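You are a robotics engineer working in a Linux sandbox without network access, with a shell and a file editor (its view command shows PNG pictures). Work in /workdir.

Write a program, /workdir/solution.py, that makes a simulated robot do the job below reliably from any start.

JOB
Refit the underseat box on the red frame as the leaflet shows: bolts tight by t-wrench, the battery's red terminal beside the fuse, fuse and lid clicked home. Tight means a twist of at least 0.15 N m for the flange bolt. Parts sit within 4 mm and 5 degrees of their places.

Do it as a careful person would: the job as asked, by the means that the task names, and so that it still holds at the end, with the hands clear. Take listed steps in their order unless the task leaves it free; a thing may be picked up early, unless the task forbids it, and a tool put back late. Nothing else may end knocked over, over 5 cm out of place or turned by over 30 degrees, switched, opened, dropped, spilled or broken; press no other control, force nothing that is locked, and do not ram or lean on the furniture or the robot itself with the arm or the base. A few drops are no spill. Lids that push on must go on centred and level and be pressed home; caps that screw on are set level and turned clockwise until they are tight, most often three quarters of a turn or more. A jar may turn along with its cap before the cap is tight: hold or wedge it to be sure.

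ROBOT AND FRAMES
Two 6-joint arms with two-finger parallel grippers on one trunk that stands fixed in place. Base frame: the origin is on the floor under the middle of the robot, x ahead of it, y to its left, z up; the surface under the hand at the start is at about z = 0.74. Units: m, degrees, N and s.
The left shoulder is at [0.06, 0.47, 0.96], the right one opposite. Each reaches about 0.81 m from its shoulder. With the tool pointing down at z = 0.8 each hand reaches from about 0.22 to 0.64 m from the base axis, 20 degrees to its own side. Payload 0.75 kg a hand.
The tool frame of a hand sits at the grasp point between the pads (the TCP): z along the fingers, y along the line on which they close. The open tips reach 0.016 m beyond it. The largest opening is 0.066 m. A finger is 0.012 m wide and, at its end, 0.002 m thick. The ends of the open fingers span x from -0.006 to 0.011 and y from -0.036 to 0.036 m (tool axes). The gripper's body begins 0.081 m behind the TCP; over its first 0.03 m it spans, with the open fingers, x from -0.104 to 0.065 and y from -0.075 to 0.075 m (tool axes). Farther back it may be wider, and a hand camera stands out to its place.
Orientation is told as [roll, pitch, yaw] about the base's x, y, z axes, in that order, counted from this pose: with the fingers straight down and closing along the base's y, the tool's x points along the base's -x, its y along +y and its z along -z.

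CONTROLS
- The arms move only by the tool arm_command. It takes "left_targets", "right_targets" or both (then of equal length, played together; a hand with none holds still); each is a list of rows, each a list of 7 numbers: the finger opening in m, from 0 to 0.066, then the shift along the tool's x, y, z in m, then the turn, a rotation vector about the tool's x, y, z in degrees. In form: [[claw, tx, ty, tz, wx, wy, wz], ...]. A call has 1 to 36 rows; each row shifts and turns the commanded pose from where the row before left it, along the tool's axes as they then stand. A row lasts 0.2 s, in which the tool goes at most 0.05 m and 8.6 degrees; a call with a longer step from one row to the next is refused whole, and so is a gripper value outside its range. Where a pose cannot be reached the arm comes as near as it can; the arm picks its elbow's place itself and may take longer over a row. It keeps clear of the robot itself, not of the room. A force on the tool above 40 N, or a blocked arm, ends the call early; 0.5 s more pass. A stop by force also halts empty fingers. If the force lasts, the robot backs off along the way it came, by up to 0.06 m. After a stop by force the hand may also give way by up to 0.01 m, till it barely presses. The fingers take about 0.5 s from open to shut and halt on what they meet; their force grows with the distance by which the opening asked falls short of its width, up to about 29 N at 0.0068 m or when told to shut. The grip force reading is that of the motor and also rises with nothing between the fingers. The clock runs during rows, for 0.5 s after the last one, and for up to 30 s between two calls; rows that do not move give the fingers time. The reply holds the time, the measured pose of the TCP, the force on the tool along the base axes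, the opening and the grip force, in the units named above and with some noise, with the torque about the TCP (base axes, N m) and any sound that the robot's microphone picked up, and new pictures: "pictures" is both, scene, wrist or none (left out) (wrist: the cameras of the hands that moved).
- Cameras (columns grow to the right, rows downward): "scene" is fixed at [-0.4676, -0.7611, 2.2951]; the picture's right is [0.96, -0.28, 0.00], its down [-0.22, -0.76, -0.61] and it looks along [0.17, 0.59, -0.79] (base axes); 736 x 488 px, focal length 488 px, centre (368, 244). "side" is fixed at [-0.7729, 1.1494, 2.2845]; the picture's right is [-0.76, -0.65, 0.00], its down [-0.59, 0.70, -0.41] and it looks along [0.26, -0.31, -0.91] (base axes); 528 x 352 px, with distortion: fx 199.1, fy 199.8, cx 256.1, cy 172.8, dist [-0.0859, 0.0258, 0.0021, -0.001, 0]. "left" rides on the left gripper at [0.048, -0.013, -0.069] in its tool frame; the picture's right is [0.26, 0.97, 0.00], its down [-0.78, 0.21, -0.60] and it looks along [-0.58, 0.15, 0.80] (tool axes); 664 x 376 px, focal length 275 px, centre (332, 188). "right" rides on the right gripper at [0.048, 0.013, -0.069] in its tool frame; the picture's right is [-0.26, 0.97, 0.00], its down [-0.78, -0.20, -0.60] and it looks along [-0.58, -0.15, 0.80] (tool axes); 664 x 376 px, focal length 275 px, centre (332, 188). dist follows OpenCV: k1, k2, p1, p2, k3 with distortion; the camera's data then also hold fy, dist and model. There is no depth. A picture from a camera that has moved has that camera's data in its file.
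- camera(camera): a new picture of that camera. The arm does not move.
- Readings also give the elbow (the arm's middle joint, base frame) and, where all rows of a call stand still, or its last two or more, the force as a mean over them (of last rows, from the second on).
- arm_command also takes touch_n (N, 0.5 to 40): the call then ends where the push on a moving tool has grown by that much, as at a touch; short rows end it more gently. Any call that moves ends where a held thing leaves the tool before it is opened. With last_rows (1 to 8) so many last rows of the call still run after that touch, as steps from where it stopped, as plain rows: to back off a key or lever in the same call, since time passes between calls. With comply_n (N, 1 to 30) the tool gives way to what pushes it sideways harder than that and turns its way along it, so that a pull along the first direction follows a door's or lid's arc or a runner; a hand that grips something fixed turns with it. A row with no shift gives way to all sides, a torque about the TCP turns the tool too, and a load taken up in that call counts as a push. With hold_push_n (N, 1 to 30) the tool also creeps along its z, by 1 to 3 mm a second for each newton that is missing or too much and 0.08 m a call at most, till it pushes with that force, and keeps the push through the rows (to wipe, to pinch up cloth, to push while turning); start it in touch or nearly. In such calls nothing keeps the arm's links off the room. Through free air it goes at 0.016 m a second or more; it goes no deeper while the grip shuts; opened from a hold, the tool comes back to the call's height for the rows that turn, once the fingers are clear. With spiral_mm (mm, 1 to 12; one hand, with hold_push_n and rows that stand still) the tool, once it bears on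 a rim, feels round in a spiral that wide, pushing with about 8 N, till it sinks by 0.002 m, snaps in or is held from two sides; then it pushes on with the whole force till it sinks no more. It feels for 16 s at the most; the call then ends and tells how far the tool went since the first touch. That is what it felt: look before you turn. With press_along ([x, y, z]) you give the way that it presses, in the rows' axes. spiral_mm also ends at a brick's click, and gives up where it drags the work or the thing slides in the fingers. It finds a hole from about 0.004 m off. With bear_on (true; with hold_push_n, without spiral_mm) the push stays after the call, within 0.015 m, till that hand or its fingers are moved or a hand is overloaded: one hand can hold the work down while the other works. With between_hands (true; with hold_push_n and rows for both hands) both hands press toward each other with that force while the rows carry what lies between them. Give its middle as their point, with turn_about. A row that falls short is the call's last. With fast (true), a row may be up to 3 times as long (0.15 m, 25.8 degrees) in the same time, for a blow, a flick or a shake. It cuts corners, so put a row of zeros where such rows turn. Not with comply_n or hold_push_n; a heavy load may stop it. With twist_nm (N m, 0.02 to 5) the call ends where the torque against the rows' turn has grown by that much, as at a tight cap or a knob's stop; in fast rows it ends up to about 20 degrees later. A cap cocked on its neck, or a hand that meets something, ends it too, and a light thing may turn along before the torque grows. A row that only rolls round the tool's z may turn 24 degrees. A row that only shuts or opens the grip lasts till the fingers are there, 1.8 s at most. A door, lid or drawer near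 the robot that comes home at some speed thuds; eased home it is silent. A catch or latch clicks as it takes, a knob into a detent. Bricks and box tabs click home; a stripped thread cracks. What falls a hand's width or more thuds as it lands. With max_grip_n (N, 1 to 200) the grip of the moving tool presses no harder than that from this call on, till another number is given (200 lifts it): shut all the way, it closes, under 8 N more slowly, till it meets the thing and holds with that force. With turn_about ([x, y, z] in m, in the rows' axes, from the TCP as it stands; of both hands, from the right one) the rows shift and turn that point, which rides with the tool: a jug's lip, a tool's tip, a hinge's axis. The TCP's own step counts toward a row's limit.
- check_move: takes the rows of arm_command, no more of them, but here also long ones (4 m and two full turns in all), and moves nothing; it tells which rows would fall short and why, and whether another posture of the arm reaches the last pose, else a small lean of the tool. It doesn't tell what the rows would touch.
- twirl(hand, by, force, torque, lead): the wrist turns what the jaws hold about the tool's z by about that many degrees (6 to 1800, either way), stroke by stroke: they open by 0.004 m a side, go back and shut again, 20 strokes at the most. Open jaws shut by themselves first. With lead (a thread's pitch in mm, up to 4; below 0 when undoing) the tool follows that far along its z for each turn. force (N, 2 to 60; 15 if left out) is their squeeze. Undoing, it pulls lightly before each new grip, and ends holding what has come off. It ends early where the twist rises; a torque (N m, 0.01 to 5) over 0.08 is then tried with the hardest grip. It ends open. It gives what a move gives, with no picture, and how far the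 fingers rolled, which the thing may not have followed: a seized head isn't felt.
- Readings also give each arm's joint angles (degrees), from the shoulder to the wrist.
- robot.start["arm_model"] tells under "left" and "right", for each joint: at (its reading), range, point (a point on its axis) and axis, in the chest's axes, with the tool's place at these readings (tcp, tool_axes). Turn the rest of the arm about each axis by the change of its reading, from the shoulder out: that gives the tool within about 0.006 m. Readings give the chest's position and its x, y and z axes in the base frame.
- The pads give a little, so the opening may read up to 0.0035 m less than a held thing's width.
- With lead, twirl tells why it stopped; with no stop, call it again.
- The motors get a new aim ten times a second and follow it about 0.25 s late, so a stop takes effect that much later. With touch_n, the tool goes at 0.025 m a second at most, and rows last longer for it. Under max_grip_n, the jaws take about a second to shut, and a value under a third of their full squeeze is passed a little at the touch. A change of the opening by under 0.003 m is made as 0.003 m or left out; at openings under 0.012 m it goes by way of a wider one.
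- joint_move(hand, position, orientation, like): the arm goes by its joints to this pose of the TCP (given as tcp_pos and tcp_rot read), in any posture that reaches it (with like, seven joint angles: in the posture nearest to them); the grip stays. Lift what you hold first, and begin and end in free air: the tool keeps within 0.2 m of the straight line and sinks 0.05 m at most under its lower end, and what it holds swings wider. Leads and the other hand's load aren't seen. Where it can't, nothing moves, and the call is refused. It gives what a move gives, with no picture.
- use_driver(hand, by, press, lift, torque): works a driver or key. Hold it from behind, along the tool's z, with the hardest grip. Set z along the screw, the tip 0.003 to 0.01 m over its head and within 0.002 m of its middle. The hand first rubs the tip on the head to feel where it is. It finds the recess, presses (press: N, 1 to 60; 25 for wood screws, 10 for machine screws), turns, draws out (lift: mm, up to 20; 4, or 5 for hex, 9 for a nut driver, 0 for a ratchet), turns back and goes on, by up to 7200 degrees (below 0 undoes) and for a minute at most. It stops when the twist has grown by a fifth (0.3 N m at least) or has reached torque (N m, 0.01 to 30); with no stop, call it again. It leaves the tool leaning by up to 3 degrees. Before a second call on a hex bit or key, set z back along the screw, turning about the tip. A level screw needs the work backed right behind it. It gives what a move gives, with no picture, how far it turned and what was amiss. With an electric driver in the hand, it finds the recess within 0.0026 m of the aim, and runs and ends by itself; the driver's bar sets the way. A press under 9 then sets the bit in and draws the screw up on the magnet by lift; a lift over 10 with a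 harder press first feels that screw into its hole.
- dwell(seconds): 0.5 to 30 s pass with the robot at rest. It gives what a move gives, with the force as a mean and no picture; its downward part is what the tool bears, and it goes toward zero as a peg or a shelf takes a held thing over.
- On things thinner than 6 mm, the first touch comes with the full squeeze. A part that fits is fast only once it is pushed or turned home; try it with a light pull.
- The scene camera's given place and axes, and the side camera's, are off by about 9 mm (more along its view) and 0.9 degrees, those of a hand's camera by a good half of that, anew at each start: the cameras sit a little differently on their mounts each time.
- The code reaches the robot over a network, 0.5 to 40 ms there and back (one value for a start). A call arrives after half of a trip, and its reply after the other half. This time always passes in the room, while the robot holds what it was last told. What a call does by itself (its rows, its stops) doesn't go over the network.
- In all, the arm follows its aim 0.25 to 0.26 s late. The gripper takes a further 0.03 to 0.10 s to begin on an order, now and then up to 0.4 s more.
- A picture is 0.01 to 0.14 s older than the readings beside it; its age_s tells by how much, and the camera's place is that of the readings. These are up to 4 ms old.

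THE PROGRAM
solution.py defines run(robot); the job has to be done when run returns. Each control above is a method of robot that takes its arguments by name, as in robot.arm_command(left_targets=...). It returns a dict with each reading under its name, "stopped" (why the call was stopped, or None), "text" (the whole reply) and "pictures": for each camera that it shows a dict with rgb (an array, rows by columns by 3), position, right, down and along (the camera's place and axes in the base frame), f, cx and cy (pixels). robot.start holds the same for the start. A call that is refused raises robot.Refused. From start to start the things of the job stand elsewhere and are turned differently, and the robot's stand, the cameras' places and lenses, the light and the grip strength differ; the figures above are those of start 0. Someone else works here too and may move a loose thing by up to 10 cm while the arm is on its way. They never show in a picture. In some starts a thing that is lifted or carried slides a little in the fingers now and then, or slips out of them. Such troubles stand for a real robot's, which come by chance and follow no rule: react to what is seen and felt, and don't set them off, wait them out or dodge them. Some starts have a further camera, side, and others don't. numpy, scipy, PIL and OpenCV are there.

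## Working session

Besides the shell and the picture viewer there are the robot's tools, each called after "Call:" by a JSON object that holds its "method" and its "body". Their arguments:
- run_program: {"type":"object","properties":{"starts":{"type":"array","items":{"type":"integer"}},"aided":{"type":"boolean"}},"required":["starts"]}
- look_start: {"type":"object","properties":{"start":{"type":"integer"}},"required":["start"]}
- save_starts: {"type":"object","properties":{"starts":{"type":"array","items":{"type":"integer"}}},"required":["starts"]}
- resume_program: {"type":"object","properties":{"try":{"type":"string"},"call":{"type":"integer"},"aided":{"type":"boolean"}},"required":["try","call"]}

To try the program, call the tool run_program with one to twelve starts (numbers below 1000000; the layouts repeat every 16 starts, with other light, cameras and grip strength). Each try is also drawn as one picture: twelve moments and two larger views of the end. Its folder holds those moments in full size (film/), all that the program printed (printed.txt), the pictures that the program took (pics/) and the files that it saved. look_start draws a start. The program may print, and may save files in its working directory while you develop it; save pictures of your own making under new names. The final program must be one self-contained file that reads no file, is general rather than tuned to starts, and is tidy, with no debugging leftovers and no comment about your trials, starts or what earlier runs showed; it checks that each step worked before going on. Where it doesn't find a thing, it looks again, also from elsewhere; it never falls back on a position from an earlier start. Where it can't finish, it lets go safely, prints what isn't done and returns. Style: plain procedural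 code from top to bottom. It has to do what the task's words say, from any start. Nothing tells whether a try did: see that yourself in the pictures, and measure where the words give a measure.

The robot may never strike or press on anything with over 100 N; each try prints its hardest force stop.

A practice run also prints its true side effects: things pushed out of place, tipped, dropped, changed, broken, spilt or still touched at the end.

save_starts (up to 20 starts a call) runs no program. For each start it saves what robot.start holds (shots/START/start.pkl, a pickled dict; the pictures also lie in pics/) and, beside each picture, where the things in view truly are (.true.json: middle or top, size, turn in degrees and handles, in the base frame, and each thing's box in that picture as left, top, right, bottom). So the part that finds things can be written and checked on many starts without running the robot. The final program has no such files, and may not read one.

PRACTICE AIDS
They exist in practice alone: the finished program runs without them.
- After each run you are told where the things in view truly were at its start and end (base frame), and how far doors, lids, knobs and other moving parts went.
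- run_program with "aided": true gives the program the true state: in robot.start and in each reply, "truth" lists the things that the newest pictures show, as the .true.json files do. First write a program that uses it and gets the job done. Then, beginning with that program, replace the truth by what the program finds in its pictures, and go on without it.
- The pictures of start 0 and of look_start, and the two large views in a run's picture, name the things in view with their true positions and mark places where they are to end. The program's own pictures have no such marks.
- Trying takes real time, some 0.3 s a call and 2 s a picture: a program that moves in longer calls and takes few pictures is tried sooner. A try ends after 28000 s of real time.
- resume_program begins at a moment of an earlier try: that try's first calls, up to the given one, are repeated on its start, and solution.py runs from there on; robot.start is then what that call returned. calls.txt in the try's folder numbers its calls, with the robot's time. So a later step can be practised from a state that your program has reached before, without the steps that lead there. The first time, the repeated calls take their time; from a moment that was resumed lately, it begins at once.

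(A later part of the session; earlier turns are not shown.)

```bash
cd /workdir; for s in 1 4 5; do echo "#### $s"; grep -n "== step 1 " -A75 runs/059_start$s/debug.txt | grep -v "settle True" | cut -c1-170 | head -56; done
```

```text
#### 1
35:== step 1 the box on the frame call 123 t 288.7 cpu 94 pics 56 08:27:05
36-   ring [0.9 0.7 0.5] 0.28
37-   ring [-0.4  0.2  0. ] 0.35
38-   see box [ 560.7 -475.7  738. ] tilt 0.3 az -13.9 yaw -4.8 0.53 | none
39-   pre box right [ 569.6 -577.1  835.2] tilt 175.5 az 83.6 yaw 169.6 [ 0.7  0.9 -0. ] 0.52 | none
41-   settle False 2 [ 0.8  0.7 -0.1] [ 0.  -0.1 -0. ]
42-   hold box [  2.   -8.6 -11.4] tilt 6.5 az 91.3 yaw -0.2 0.4 0.0038 tilt 7 | none
43-   hold box [ 0.1 -0.9 -2.2] tilt 1.4 az 131.5 yaw 1.0 0.31 0.0038 tilt 1 | none
45-   box at 0.135 [  0.8   0.1 132.4] tilt 0.4 az 128.9 yaw -0.1 strain 11.173724522734256
46-   hold box [-1.6  1.3  1. ] tilt 0.7 az -65.8 yaw 1.1 0.32 0.0038 tilt 0 | TRUE off [ 6.3 -3.5 23.6] yaw -90 tilt 1
48-   box at 0.122 [  0.1  -0.3 124.4] tilt 0.2 az -38.6 yaw -0.0 strain 11.177687612039412
49-   hold box [-0.9  0.2  0.1] tilt 0.2 az -106.7 yaw 0.5 0.3 0.0038 tilt 0 | TRUE off [ 3.9 -1.5 26.8] yaw -91 tilt 0
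50-   settle False 4 [ 0.1  0.6 -0.8] [-0.2  0.1  0.7]
51-   box at 0.075 [-0.4 -0.1 74.2] tilt 0.3 az 150.6 yaw 0.7 strain 11.287315988773424
52-   settle False 4 [1.4 0.1 0.8] [-0.1 -0.2  0.5]
53-   box at 0.03 [-0.   1.6 30.8] tilt 0.3 az -102.7 yaw 0.5 strain 11.371102029656361
54-   box [ 546.4 -101.1  752.3] tilt 0.0 az -101.3 yaw -90.1 0.53 | none
55-== step 2 the battery call 183 t 398.6 cpu 101 pics 72 08:28:07
56-   box [ 547.4 -101.6  752.8] tilt 0.1 az 62.1 yaw -90.1 0.49 | none
57-   see battery [627.1 152.7 738.5] tilt 0.1 az -51.3 yaw 73.8 0.51 | TRUE off [ 2.1 -1.3 -5.1] yaw 74 tilt 0
58-   see lid [590.9 305.2 739.3] tilt 0.2 az 81.7 yaw -94.9 0.48 | TRUE off [ 1.9 -1.7 -0.7] yaw -94 tilt 0
59-   pre battery left [622.7 153.9 819.9] tilt 145.1 az -16.1 yaw 163.7 [-0.2  0.2  0.1] 0.48 | TRUE off [ 2.  -1.2 -5.1] yaw 74 tilt 0
62-   slid [-0.017  0.01   0.   ] [-1.5  0.9 -0.2] tilt 0.3 az -158.6 yaw -0.0 12.063734451942334
63-   hold battery [-1.7  0.2  0.3] tilt 1.1 az -14.0 yaw 0.4 0.42 0.0388 tilt 1 | TRUE off [ 1.7 -2.5 -4.7] yaw 74 tilt 0
64-   put down battery [324.7  -1.3 740. ] tilt 0.0 az 0.0 yaw 120.0
65-   see battery [322.6   0.9 740.3] tilt 0.1 az -6.5 yaw 120.3 0.53 | TRUE off [ 1.6 -0.2 -3.3] yaw 121 tilt 0
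66-   pre battery left [327.9   3.9 821.1] tilt 137.9 az -149.8 yaw 30.3 [-0.9 -0.5  0.2] 0.51 | TRUE off [ 0.9 -0.7 -3.1] yaw 121 tilt 0
69-   hold battery [-0.  -0.3  0.7] tilt 0.2 az 58.3 yaw 0.5 0.33 0.0388 tilt 0 | TRUE off [ 0.8 -0.4 -2.5] yaw 121 tilt 0
70-   [223 arm_command] stopped in row 5 (left hand): the force on the tool passed its limit at 40 N (the readings are from after the stop); the commanded pose is now the
71- ['traced', 'fit_battery', 'fetch', 'go_above', 'travel', 'follow', 'send']
72-Trouble: the left arm was stopped in row 5 (left hand): the force on the tool passed its limit at 40 N (the readings are from after the stop); the commanded pose is no
73-   put down battery [324.7  -1.3 740. ] tilt 0.0 az 0.0 yaw 140.0
74-Trouble: there is no free way for the left arm
75-   put down battery [324.7  -1.3 740. ] tilt 0.0 az 0.0 yaw 140.0
76-Trouble: there is no free way for the left arm
77-   put down battery [324.7  -1.3 740. ] tilt 0.0 az 0.0 yaw 140.0
78-Trouble: there is no free way for the left arm
79-   put down battery [324.7  -1.3 740. ] tilt 0.0 az 0.0 yaw 140.0
80-Trouble: there is no free way for the left arm
81-== step -1 end call 224 t 495.6 cpu 110 pics 83 08:29:07
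82-   put down battery [324.7  -1.3 740. ] tilt 0.0 az 0.0 yaw 140.0
83- ['traced', 'recover', 'put_down', 'go_above', 'travel']
84-Trouble: there is no free way for the left arm
85-   put down battery [324.7  -1.3 740. ] tilt 0.0 az 0.0 yaw 140.0
86-Trouble: there is no free way for the left arm
87-   put down battery [324.7  -1.3 740. ] tilt 0.0 az 0.0 yaw 140.0
88-Trouble: there is no free way for the left arm
89-   put down battery [324.7  -1.3 740. ] tilt 0.0 az 0.0 yaw 140.0
90-Trouble: there is no free way for the left arm
91-   put down battery [324.7  -1.3 740. ] tilt 0.0 az 0.0 yaw 140.0
92-Trouble: there is no free way for the left arm
93-Not done: the battery, the fuse, the lid
94-RESULT t 495.6 cpu 113 calls 224 pics 83 troubles ['the left arm was stopped in row 5 (left hand): the force on the tool p', 'there is no free way for the left arm', '
#### 4
19:== step 1 the box on the frame call 115 t 259.0 cpu 75 pics 52 08:26:47
20-   ring [-1.1  0.7 -0.2] 0.31
21-   ring [-1.6 -0.4  0.5] 0.33
22-   see box [ 699.9 -454.1  739.3] tilt 0.2 az -87.6 yaw -177.4 0.52 | none
23-   pre box right [ 673.  -355.   834.2] tilt 149.7 az -10.5 yaw -0.5 [-0.3 -0.7 -0.1] 0.68 | none
26-   slid [-0.02  -0.004  0.   ] [ 1.7 -1.1 -0.7] tilt 0.2 az -5.7 yaw -0.0 11.98748763301106
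27-   hold box [-3.1 -7.6 -9.5] tilt 4.9 az 102.2 yaw 2.5 0.62 0.004 tilt 5 | none
28- ['traced', 'fit_box', 'fetch', 'go_above', 'travel']
29-Trouble: there is no free way for the right arm
30-   put down box [ 404.  -356.4  740. ] tilt 0.0 az 0.0 yaw 180.0
31-   [144 arm_command] stopped in row 6 (right hand): the force on the tool passed its limit at 40 N (the readings are from after the stop); the commanded pose is now th
32-Trouble: the right arm was stopped in row 6 (right hand): the force on the tool passed its limit at 40 N (the readings are from after the stop); the commanded pose is 
33-   put down box [ 404.  -356.4  740. ] tilt 0.0 az 0.0 yaw 180.0
34-   [147 arm_command] stopped in row 7 (right hand): the force on the tool passed its limit at 40 N (the readings are from after the stop); the commanded pose is now th
35-Trouble: the right arm was stopped in row 7 (right hand): the force on the tool passed its limit at 40 N (the readings are from after the stop); the commanded pose is 
36-   put down box [ 404.  -356.4  740. ] tilt 0.0 az 0.0 yaw 180.0
37-   [150 arm_command] stopped in row 6 (right hand): the force on the tool passed its limit at 40 N (the readings are from after the stop); the commanded pose is now th
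38-Trouble: the right arm was stopped in row 6 (right hand): the force on the tool passed its limit at 40 N (the readings are from after the stop); the commanded pose is 
39-   put down box [ 404.  -356.4  740. ] tilt 0.0 az 0.0 yaw 180.0
40-   see box [ 405.1 -355.4  739.9] tilt 0.2 az -106.8 yaw -179.4 0.47 | none
41-   pre box right [ 387.2 -255.6  837.6] tilt 175.7 az -94.6 yaw -5.0 [-1.5 -1.7  0.1] 0.55 | none
44-   hold box [-1.9 -8.9 -9.4] tilt 6.2 az 84.7 yaw 0.6 0.38 0.004 tilt 7 | none
45-   hold box [-1.4 -0.5 -0.5] tilt 0.3 az 115.3 yaw 1.1 0.36 0.0042 tilt 0 | none
47-   box at 0.135 [  0.2  -0.2 132.9] tilt 0.3 az 108.8 yaw 0.1 strain 12.187746311309798
48-   hold box [-0.3  0.3 -1.6] tilt 0.9 az 138.1 yaw -0.0 0.36 0.0042 tilt 1 | none
49-   [180 arm_command] stopped in row 6 (right hand): the force on the tool passed its limit at 40 N (the readings are from after the stop); the commanded pose is now th
50- ['traced', 'fit_box', 'line', 'follow', 'send']
51-Trouble: the right arm was stopped in row 6 (right hand): the force on the tool passed its limit at 40 N (the readings are from after the stop); the commanded pose is 
52-== step -1 end call 181 t 420.9 cpu 106 pics 68 08:28:47
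53-   put down box [ 538.4 -370.9  740. ] tilt 0.0 az 0.0 yaw 0.0
54-   [183 arm_command] stopped in row 6 (right hand): the force on the tool passed its limit at 40 N (the readings are from after the stop); the commanded pose is now th
55- ['traced', 'recover', 'put_down', 'go_above', 'travel', 'follow', 'send']
56-Trouble: the right arm was stopped in row 6 (right hand): the force on the tool passed its limit at 40 N (the readings are from after the stop); the commanded pose is 
57-   put down box [ 538.4 -370.9  740. ] tilt 0.0 az 0.0 yaw 0.0
58-   [186 arm_command] stopped in row 8 (right hand): the force on the tool passed its limit at 40 N (the readings are from after the stop); the commanded pose is now th
59-Trouble: the right arm was stopped in row 8 (right hand): the force on the tool passed its limit at 40 N (the readings are from after the stop); the commanded pose is 
60-   put down box [ 538.4 -370.9  740. ] tilt 0.0 az 0.0 yaw 0.0
61-   [189 arm_command] stopped in row 8 (right hand): the force on the tool passed its limit at 40 N (the readings are from after the stop); the commanded pose is now th
62-Trouble: the right arm was stopped in row 8 (right hand): the force on the tool passed its limit at 40 N (the readings are from after the stop); the commanded pose is 
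63-   put down box [ 538.4 -370.9  740. ] tilt 0.0 az 0.0 yaw 0.0
64-Not done: the box on the frame, the battery, the fuse, the lid
65-RESULT t 459.1 cpu 111 calls 200 pics 68 troubles ['there is no free way for the right arm', 'the right arm was stopped in row 6 (right hand): the force on the tool', 
#### 5
13:== step 1 the box on the frame call 104 t 226.3 cpu 68 pics 48 08:26:19
14-   ring [-0.1  0.4  0.4] 0.3
15-   ring [ 0.5  0.2 -0.9] 0.32
16-   see box [ 513.5 -380.   738.6] tilt 0.2 az 71.8 yaw -93.9 0.52 | none
17-   pre box right [ 411.8 -395.1  833.3] tilt 149.9 az 72.7 yaw 83.0 [ 1.  -1.   0.1] 0.55 | none
20-   hold box [ 1.2 -3.9 -7.3] tilt 4.0 az 104.2 yaw -0.2 0.66 0.0034 tilt 4 | none
21-   hold box [-5.2 -7.5 -5.8] tilt 3.4 az 92.4 yaw 3.4 0.57 0.0042 tilt 3 | none
22-   [134 arm_command] stopped in row 7 (right hand): the force on the tool passed its limit at 40 N (the readings are from after the stop); the commanded pose is now th
23- ['traced', 'fit_box', 'line', 'follow', 'send']
24-Trouble: the right arm was stopped in row 7 (right hand): the force on the tool passed its limit at 40 N (the readings are from after the stop); the commanded pose is 
25-   put down box [ 403.8 -329.3  740. ] tilt 0.0 az 0.0 yaw 0.0
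26-   [137 arm_command] stopped in row 14 (right hand): the force on the tool passed its limit at 40 N (the readings are from after the stop); the commanded pose is now t
27-Trouble: the right arm was stopped in row 14 (right hand): the force on the tool passed its limit at 40 N (the readings are from after the stop); the commanded pose is
28-   put down box [ 403.8 -329.3  740. ] tilt 0.0 az 0.0 yaw 0.0
29-   [140 arm_command] stopped in row 12 (right hand): the force on the tool passed its limit at 40 N (the readings are from after the stop); the commanded pose is now t
30-Trouble: the right arm was stopped in row 12 (right hand): the force on the tool passed its limit at 40 N (the readings are from after the stop); the commanded pose is
31-   put down box [ 403.8 -329.3  740. ] tilt 0.0 az 0.0 yaw 0.0
32-   [143 arm_command] stopped in row 9 (right hand): the force on the tool passed its limit at 40 N (the readings are from after the stop); the commanded pose is now th
33-Trouble: the right arm was stopped in row 9 (right hand): the force on the tool passed its limit at 40 N (the readings are from after the stop); the commanded pose is 
34-   put down box [ 403.8 -329.3  740. ] tilt 0.0 az 0.0 yaw 0.0
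35-   [146 arm_command] stopped in row 5 (right hand): the force on the tool passed its limit at 40 N (the readings are from after the stop); the commanded pose is now th
36-Trouble: the right arm was stopped in row 5 (right hand): the force on the tool passed its limit at 40 N (the readings are from after the stop); the commanded pose is 
37-== step -1 end call 147 t 313.3 cpu 85 pics 59 08:27:37
38-   put down box [ 403.8 -329.3  740. ] tilt 0.0 az 0.0 yaw 0.0
39-   [149 arm_command] stopped in row 7 (right hand): the force on the tool passed its limit at 40 N (the readings are from after the stop); the commanded pose is now th
40- ['traced', 'recover', 'put_down', 'go_above', 'travel', 'follow', 'send']
41-Trouble: the right arm was stopped in row 7 (right hand): the force on the tool passed its limit at 40 N (the readings are from after the stop); the commanded pose is 
42-   put down box [ 403.8 -329.3  740. ] tilt 0.0 az 0.0 yaw 0.0
43-   [152 arm_command] stopped in row 5 (right hand): the force on the tool passed its limit at 40 N (the readings are from after the stop); the commanded pose is now th
44-Trouble: the right arm was stopped in row 5 (right hand): the force on the tool passed its limit at 40 N (the readings are from after the stop); the commanded pose is 
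45-   put down box [ 403.8 -329.3  740. ] tilt 0.0 az 0.0 yaw 0.0
46-   [155 arm_command] stopped in row 7 (right hand): the force on the tool passed its limit at 40 N (the readings are from after the stop); the commanded pose is now th
47-Trouble: the right arm was stopped in row 7 (right hand): the force on the tool passed its limit at 40 N (the readings are from after the stop); the commanded pose is 
48-   put down box [ 403.8 -329.3  740. ] tilt 0.0 az 0.0 yaw 0.0
49-   [158 arm_command] stopped in row 3 (right hand): the force on the tool passed its limit at 40 N (the readings are from after the stop); the commanded pose is now th
50-Trouble: the right arm was stopped in row 3 (right hand): the force on the tool passed its limit at 40 N (the readings are from after the stop); the commanded pose is 
51-   put down box [ 403.8 -329.3  740. ] tilt 0.0 az 0.0 yaw 0.0
52-   [161 arm_command] stopped in row 8 (right hand): the force on the tool passed its limit at 40 N (the readings are from after the stop); the commanded pose is now th
53-Trouble: the right arm was stopped in row 8 (right hand): the force on the tool passed its limit at 40 N (the readings are from after the stop); the commanded pose is 
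54-Not done: the box on the frame, the battery, the fuse, the lid
55-RESULT t 336.0 cpu 91 calls 162 pics 59 troubles ['the right arm was stopped in row 7 (right hand): the force on the tool', 'the right arm was stopped in row 14 (right
```

```bash
cd /workdir && wc -l src/*.py && ls dev
```

```text
  237 src/p1.py
  149 src/p2.py
  164 src/p3.py
  251 src/p4.py
  105 src/p5.py
  179 src/p6.py
   29 src/p7.py
   91 src/p7a.py
   69 src/p7b.py
  209 src/p7c.py
  160 src/p8.py
  176 src/p9.py
  267 src/p9a.py
   50 src/p9b.py
 2136 total
ba0.py
ba1.py
base0.py
bx.py
c0.py
c1.py
cal0.py
cv.py
dbg.py
e1.py
e10.py
e11.py
e12.py
e13.py
e14.py
e15.py
e16.py
e17.py
e18.py
e19.py
e2.py
e20.py
e21.py
e22.py
e23.py
e24.py
e25.py
e26.py
e3.py
e30.py
e31.py
e32.py
e33.py
e34.py
e4.py
e5.py
e6.py
e7.py
e8.py
e9.py
edgefit.py
fit0.py
k2.py
k3.py
kba.py
kin.py
last.py
lay.py
ld.py
mk.sh
mont.py
mot0.py
mot1.py
off.py
old_p6.py
ortho.py
sh.py
short.py
stop.py
stops.py
sub.py
sv.py
truth.py
w0.py
w1.py
```

```bash
cd /workdir && cat src/p1*.py src/p2*.py
```

```text
"""Refit the underseat box on the red frame: box, four bolts, battery, fuse, lid."""
from itertools import combinations, product

import cv2
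import numpy as np
import scipy.sparse as sparse
from scipy.sparse.csgraph import connected_components, dijkstra
from scipy.spatial import ConvexHull
from scipy.spatial.distance import cdist
from scipy.spatial.transform import Rotation

MM = 0.001
X, Y, Z = np.eye(3)
HANDS = ('left', 'right')
OTHER = {'left': 'right', 'right': 'left'}
SIDE = {'left': 1, 'right': -1}
RANDOM = np.random.default_rng(0)

NOW = {}      # the robot, its last readings and the height of the table
ARM = {}      # for each hand: its calibration, its last order and what it holds
PLACE = {}    # for each thing: its pose
WORLD = {}    # for each thing: the blocks that the arms have to keep clear of
THREADS = {}  # for two of the frame's holes: their place, and the views that showed them
FITTED = set()    # the things that are in their places


class Failed(Exception):
    """A step could not be done."""


# ---------------------------------------------------------------- geometry

def unit(v):
    return np.asarray(v, float) / np.linalg.norm(v, axis=-1, keepdims=True)


def rot(axis, degrees):
    return Rotation.from_rotvec(np.asarray(axis, float) * np.radians(degrees)).as_matrix()


def rz(degrees):
    c, s = np.cos(np.radians(degrees)), np.sin(np.radians(degrees))
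    return np.array([[c, -s, 0], [s, c, 0], [0, 0, 1]])


def ry(degrees):
    c, s = np.cos(np.radians(degrees)), np.sin(np.radians(degrees))
    return np.array([[c, 0, s], [0, 1, 0], [-s, 0, c]])


def rvec(R):
    return np.degrees(Rotation.from_matrix(R).as_rotvec())


def pose(R, p=(0, 0, 0)):
    T = np.eye(4)
    T[:3, :3], T[:3, 3] = R, p
    return T


def shift(p):
    return pose(np.eye(3), p)


def up(height):
    return shift(Z * height)


def about(point, R):
    return shift(point) @ pose(R) @ shift(-np.asarray(point))


def inv(T):
    return pose(T[:3, :3].T, -T[:3, :3].T @ T[:3, 3])


def at(T, points):
    return np.asarray(points, float) @ T[:3, :3].T + T[:3, 3]


def twist(v):
    """The pose for a shift in mm and a rotation vector in degrees."""
    return pose(rot(v[3:], 1), np.asarray(v[:3]) * MM)


def apart(A, B):
    return np.linalg.norm(A[:3, 3] - B[:3, 3])


def angle(A, B):
    cosine = (np.sum(A[:3, :3] * B[:3, :3]) - 1) / 2
    return np.degrees(np.arccos(np.clip(cosine, -1, 1)))


def between(A, B, t):
    R = rot(rvec(B[:3, :3] @ A[:3, :3].T), t) @ A[:3, :3]
    return pose(R, A[:3, 3] + t * (B - A)[:3, 3])


def bearing(v):
    return np.degrees(np.arctan2(v[1], v[0]))


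def slant(v):
    """The angle between a direction and the vertical."""
    return np.degrees(np.arctan2(np.hypot(v[0], v[1]), v[2]))


def wrap(degrees, period=360):
    return (np.asarray(degrees) + period / 2) % period - period / 2


def level(T):
    return pose(rz(bearing(T[:3, 0])), T[:3, 3])


# -------------------------------------------------------------- kinematics

DOWN = np.diag([-1.0, 1, -1])
SHOULDER = {h: np.array([0.06, 0.47 * SIDE[h], 0.96]) for h in HANDS}
JOINT_SIGN = {'left': np.array([-1.0, 1, 1, -1, 1, -1]), 'right': np.ones(6)}
UPPER_ARM, FOREARM, HAND = np.array([0.0595, 0, 0.3]), 0.3, 0.1998
LOWEST = np.array([-175, -104, 2, -175, -105, -175])
HIGHEST = np.array([175, 70, 178, 175, 126, 175])
AHEAD = np.array([0, 9, 130, 0, 41, 0])    # in this posture the fingertips are about where they are read
STIFFNESS = np.array([300, 160, 250, 65, 110, 10])
STALL = 12.4    # N m; the shoulder can hold more than this, but it cannot rise against it
HEAVY = 0.3     # kg; a thing of this mass droops in the fingers, and cannot be lifted far out
PAD = np.array([2.7, 0, 12]) * MM    # middle of the fingertips' pads in the tool frame
MOUNT = {h: pose(Rotation.from_matrix([[0.2565 * s, -0.7752, -0.5772], [0.9666, 0.2057 * s, 0.1532 * s],
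                                       [0, -0.5972, 0.8021]]).as_matrix(), [0.0477, -0.0127 * s, -0.0697])
         for h, s in SIDE.items()}    # each hand's camera in its tool frame, by design


def pointing(azimuth, tilt, roll=0):
    """The tool leaning from straight down toward an azimuth; with no roll its camera is low."""
    return rz(azimuth) @ ry(-tilt) @ DOWN @ rz(roll)


def chain(h, q):
    """The joints' axes, a point on each of them, and the pose of the tool."""
    R1 = rz(q[0])
    R2 = R1 @ ry(q[1])
    R3 = R2 @ ry(q[2])
    R4 = R3 @ rz(q[3])
    R5 = R4 @ ry(q[4])
    elbow = SHOULDER[h] + R2 @ UPPER_ARM
    wrist = elbow + R3[:, 2] * FOREARM
    axes = np.array([Z, R1[:, 1], R2[:, 1], R3[:, 2], R4[:, 1], R5[:, 2]])
    points = np.array([SHOULDER[h], SHOULDER[h], elbow, wrist, wrist, wrist])
    return axes, points, pose(R5 @ rz(q[5]), wrist + R5[:, 2] * HAND)


def fk(h, q):
    return chain(h, q)[2]


def ik(h, T, near, margin):
    """The joint angles nearest to `near` that reach T, or None."""
    w = T[:3, 3] - T[:3, 2] * HAND - SHOULDER[h]
    upper, crank = np.linalg.norm(UPPER_ARM), slant(UPPER_ARM)
    cosine = (w @ w - upper ** 2 - FOREARM ** 2) / (2 * upper * FOREARM)
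    if abs(cosine) > 1 - margin * 0.006:
        return None
    bend = np.arccos(min(cosine, 1))
    lead = np.degrees(np.arctan2(FOREARM * np.sin(bend), upper + FOREARM * cosine))
    arm = [bearing(w), slant(w) - lead - crank, np.degrees(bend) + crank]
    M = (rz(arm[0]) @ ry(arm[1] + arm[2])).T @ T[:3, :3]
    a, b, c = bearing(M[:, 2]), slant(M[:, 2]), bearing([-M[2, 0], M[2, 1]])
    both = [np.array(arm + [a, b, c]), np.array(arm + [wrap(a + 180), -b, wrap(c + 180)])]
    fit = [q for q in both if np.all(q > LOWEST + margin) and np.all(q < HIGHEST - margin)]
    return min(fit, key=lambda q: np.abs(q - near).sum(), default=None)


def read_pose(h):
    R = Rotation.from_euler('xyz', NOW['read'][h + '_tcp_rot'], degrees=True).as_matrix()
    return pose(R @ DOWN, NOW['read'][h + '_tcp_pos'])


def joints(h):
    """The joint angles as read, made finer by the reading of the tool's pose."""
    q = np.delete(NOW['read'][h + '_joint angles'], 2) * JOINT_SIGN[h]
    fine = ik(h, read_pose(h), q, -10)
    return fine if fine is not None and np.abs(fine - q).max() < 0.15 else q


def opening(h):
    return NOW['read'][h + '_finger_gap']


def actual(h, q):
    """The true joint angles at these readings: the pose that is read is shifted, and the joints' zeros are off."""
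    return ik(h, shift(ARM[h]['bias']) @ fk(h, q), q, -90) + ARM[h]['offsets']


def tool_at(h, q):
    """Where the tool truly is at these joint readings."""
    return ARM[h]['base'] @ fk(h, actual(h, q))


def here(h):
    return tool_at(h, joints(h))


def goal(h):
    return tool_at(h, ARM[h]['q'])


def solve(h, T, near=None, margin=3):
    """The joint readings at which the tool truly is at T, or None."""
    arm = ARM[h]
    q = ik(h, inv(arm['base']) @ T, arm['q'] if near is None else near, margin)
    return None if q is None else ik(h, shift(-arm['bias']) @ fk(h, q - arm['offsets']), q, 0.5)


def arc(h, q0, q1, step=0.035, turn=7):
    """Even steps of the joints from q0 to q1."""
    Ts = [fk(h, q) for q in np.linspace(q0, q1, 7)]
    longest = max(max(apart(A, B) / step, angle(A, B) / turn) for A, B in zip(Ts, Ts[1:]))
    return list(np.linspace(q0, q1, int(6 * longest) + 2)[1:])


def trace(h, q0, poses):
    """The joint angles along some poses of the tool, or None if one can't be reached."""
    qs = [q0]
    for T in poses:
        q = solve(h, T, qs[-1], 1.5)
        if q is None or np.abs(q - qs[-1]).max() > 35:
            return None
        qs.append(q)
    return qs[1:]


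def straight(h, q0, B, step=0.02, turn=6):
    A = tool_at(h, q0)
    n = int(max(apart(A, B) / step, angle(A, B) / turn)) + 1
    return trace(h, q0, [between(A, B, (i + 1) / n) for i in range(n)])


# ------------------------------------------------- driving the soft joints

def call(control, **arguments):
    reply = getattr(NOW['robot'], control)(**arguments)
    if 'left_tcp_pos' in reply:
        NOW['read'] = reply
    NOW['clicks'] += any(word in str(reply.get('heard')) for word in ('snap', 'click'))
    return reply


def torques(h, q, force, point):
    """The joint torques from a force on a point that is given in the tool frame."""
    axes, points, T = chain(h, q)
    return np.cross(axes, at(T, point) - points) @ force


def weights(h, q, mass, centre):
    """The joint torques from the arm's own weight, and those from a load with its centre in the tool frame."""
    axes, points, T = chain(h, q)
    shoulder, elbow, wrist = points[1:4]
    links = ((0.8, 0.3 * shoulder + 0.7 * elbow, 2), (0.35, 0.65 * elbow + 0.35 * wrist, 3),
             (0.45, 0.15 * elbow + 0.85 * wrist, 4), (0.85, wrist + 0.07 * T[:3, 2], 6))
    own = np.zeros(6)
    for kg, point, n in links:
        own[:n] -= 9.81 * kg * np.cross(axes[:n], point - points[:n])[:, 2]
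    return own, torques(h, q, -9.81 * mass * Z, centre)


def strain(h, q, load=None):
    """The torque on the shoulder, with what the hand holds or with a load of this mass and centre."""
    return sum(weights(h, q, *(load or (ARM[h]['mass'], ARM[h]['centre']))))[1]


def aim(h, q, way=0):
    """The aim that holds the joints at q against gravity, and against friction on their way."""
    own, load = weights(h, q, ARM[h]['mass'], ARM[h]['centre'])
    sag = own * [0, 0.125, 0.15, 0.5, 0.3, 0] + np.degrees(load / STIFFNESS)
    friction = [0.13, 0.19, 0.12, 0.22, 0.25, 0.11] + np.abs(own + load) * [0, 0.08, 0.083, 0.12, 0, 0]
    return q - sag + friction * way


def send(h, aims, gap=None, **options):
    """Play a list of joint aims as rows, and tell if they ran to their end."""
    arm, rows = ARM[h], []
    arm['gap'] = arm['gap'] if gap is None else gap
    for q in aims:
        A, B = fk(h, arm['aim']), fk(h, q)
        n = int(max(apart(A, B) / 0.04, angle(A, B) / 7.5)) + 1
        for step in np.linspace(arm['aim'], q, n + 1)[1:]:
            B = fk(h, step)
            D, A = inv(A) @ B, B
            rows.append([float(x) for x in (arm['gap'], *D[:3, 3], *rvec(D[:3, :3]))])
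        arm['aim'] = q
    for i in range(0, len(rows), 36):
        reply = call('arm_command', **{h + '_targets': rows[i:i + 36]}, **options)
        if reply['stopped'] or 'out of reach' in reply['text']:
            resync(h)
            if reply['stopped'] and not options:
                raise Failed('the %s arm was %s' % (h, reply['stopped']))
            return False
    return True


def resync(h):
    """Order the pose in which the arm is, so that the running sum of the rows is known again."""
    arm = ARM[h]
    arm['q'] = joints(h)
    arm['aim'] = aim(h, arm['q'])
    T = fk(h, arm['aim'])
    turn = Rotation.from_matrix(T[:3, :3] @ DOWN).as_euler('xyz', degrees=True)
    like = np.insert(arm['q'] * JOINT_SIGN[h], 2, 0)
    try:
        call('joint_move', hand=h, position=T[:3, 3].tolist(), orientation=turn.tolist(), like=like.tolist())
    except NOW['robot'].Refused:
        arm['aim'] = arm['q']


def follow(h, qs, gap=None, **options):
    """Lead the joints through qs, taking up their friction on the way and easing off at the end.
    The more the shoulder bears, the more slowly it can rise."""
    last, way, aims = joints(h), np.zeros(6), []
    for q0, q1 in zip([last] + list(qs), qs):
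        rows = int(max(q0[1] - q1[1], 0) / max(2.2 * (STALL - strain(h, q0)), 0.3)) + 1
        for q in np.linspace(q0, q1, rows + 1)[1:]:
            moves = np.abs(q - last) > 0.03
            way, last = np.where(moves, np.sign(q - last), way), np.where(moves, q, last)
            aims.append(aim(h, q, 0.85 * way))
    ARM[h]['q'] = qs[-1]
    return send(h, aims + [aims[-1], aim(h, qs[-1])], gap, **options)


def learn(h, gain=0.2):
    """The sum of the rows drifts: after a move in free air, correct it by where the arm came to rest."""
    ARM[h]['aim'] = ARM[h]['aim'] + gain * np.clip(joints(h) - ARM[h]['q'], -2, 2)


def line(h, T, gap=None, step=0.02):
    qs = straight(h, ARM[h]['q'], T, step)
    if qs is None or not follow(h, qs, gap):
        raise Failed('a straight move is out of reach of the %s arm' % h)


def grip(h, gap):
    send(h, [ARM[h]['aim']] * 2, gap)
    return opening(h)


def settle(h, T, point=PAD, tolerance=0.0005, lever=0.012, tries=8):
    """Bring the tool to T by small pushes on a few joints at a time. What counts is the place of
    `point`, its height less than the rest, and the turn as it shows on an arm of length `lever`."""
    weight, boost = np.array([1, 1, 0.5]), np.full(6, 0.7)
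    scatter = np.array([0.2, 0.35, 0.3, 0.2, 0.2, 0.1]) * MM
    for attempt in range(tries + 1):
        q = joints(h)
        now = tool_at(h, q)
        error = np.r_[(at(T, point) - at(now, point)) * weight, lever * np.radians(rvec((T @ inv(now))[:3, :3]))]
        if np.linalg.norm(error) < tolerance or attempt == tries:
            break
        J = np.radians(np.r_[[torques(h, q, row, point) for row in np.diag(weight)], lever * chain(h, q)[0].T])
        plans, may_rise = [], strain(h, q) < STALL + 0.1
        for some in (list(c) for n in range(1, 6) for c in combinations(range(6), n)):
            dq = np.zeros(6)
            dq[some] = np.linalg.solve(J[:, some].T @ J[:, some] + 1e-7 * np.eye(len(some)), J[:, some].T @ error)
            if dq[1] >= 0 or may_rise:
                plans.append((np.sum((error - J @ dq) ** 2) + 1e-7 * dq @ dq + np.sum(scatter[some] ** 2), dq))
        dq = min(plans, key=lambda plan: plan[0])[1]
        ARM[h]['q'] = q + dq
        send(h, [aim(h, q + dq, np.sign(dq) * boost)] * 2 + [aim(h, q + dq)])
        done = np.divide(joints(h) - q, dq, out=np.ones(6), where=dq != 0)
        boost += 0.12 * (done < 0.5) - 0.1 * (done > 1.5)
        learn(h, 0.3)
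    ARM[h]['q'] = q
    return np.linalg.norm(error) < tolerance


def hold(h, name=None, points=(), mass=0, centre=PAD):
    """Note what a hand holds: its outline, mass and centre, in the tool frame."""
    ARM[h].update(thing=name, held=np.reshape(points, (-1, 3)), mass=mass, centre=centre)


def begin(robot):
    NOW.update(robot=robot, read=robot.start, table=0.74, pictures=0, clicks=0, missed=[], chance=0)
    cv2.setNumThreads(1)
    for h in HANDS:
        ARM[h] = dict(gap=0.066, base=np.eye(4), bias=np.zeros(3), offsets=np.zeros(6), mount=MOUNT[h])
        hold(h)
        resync(h)
```

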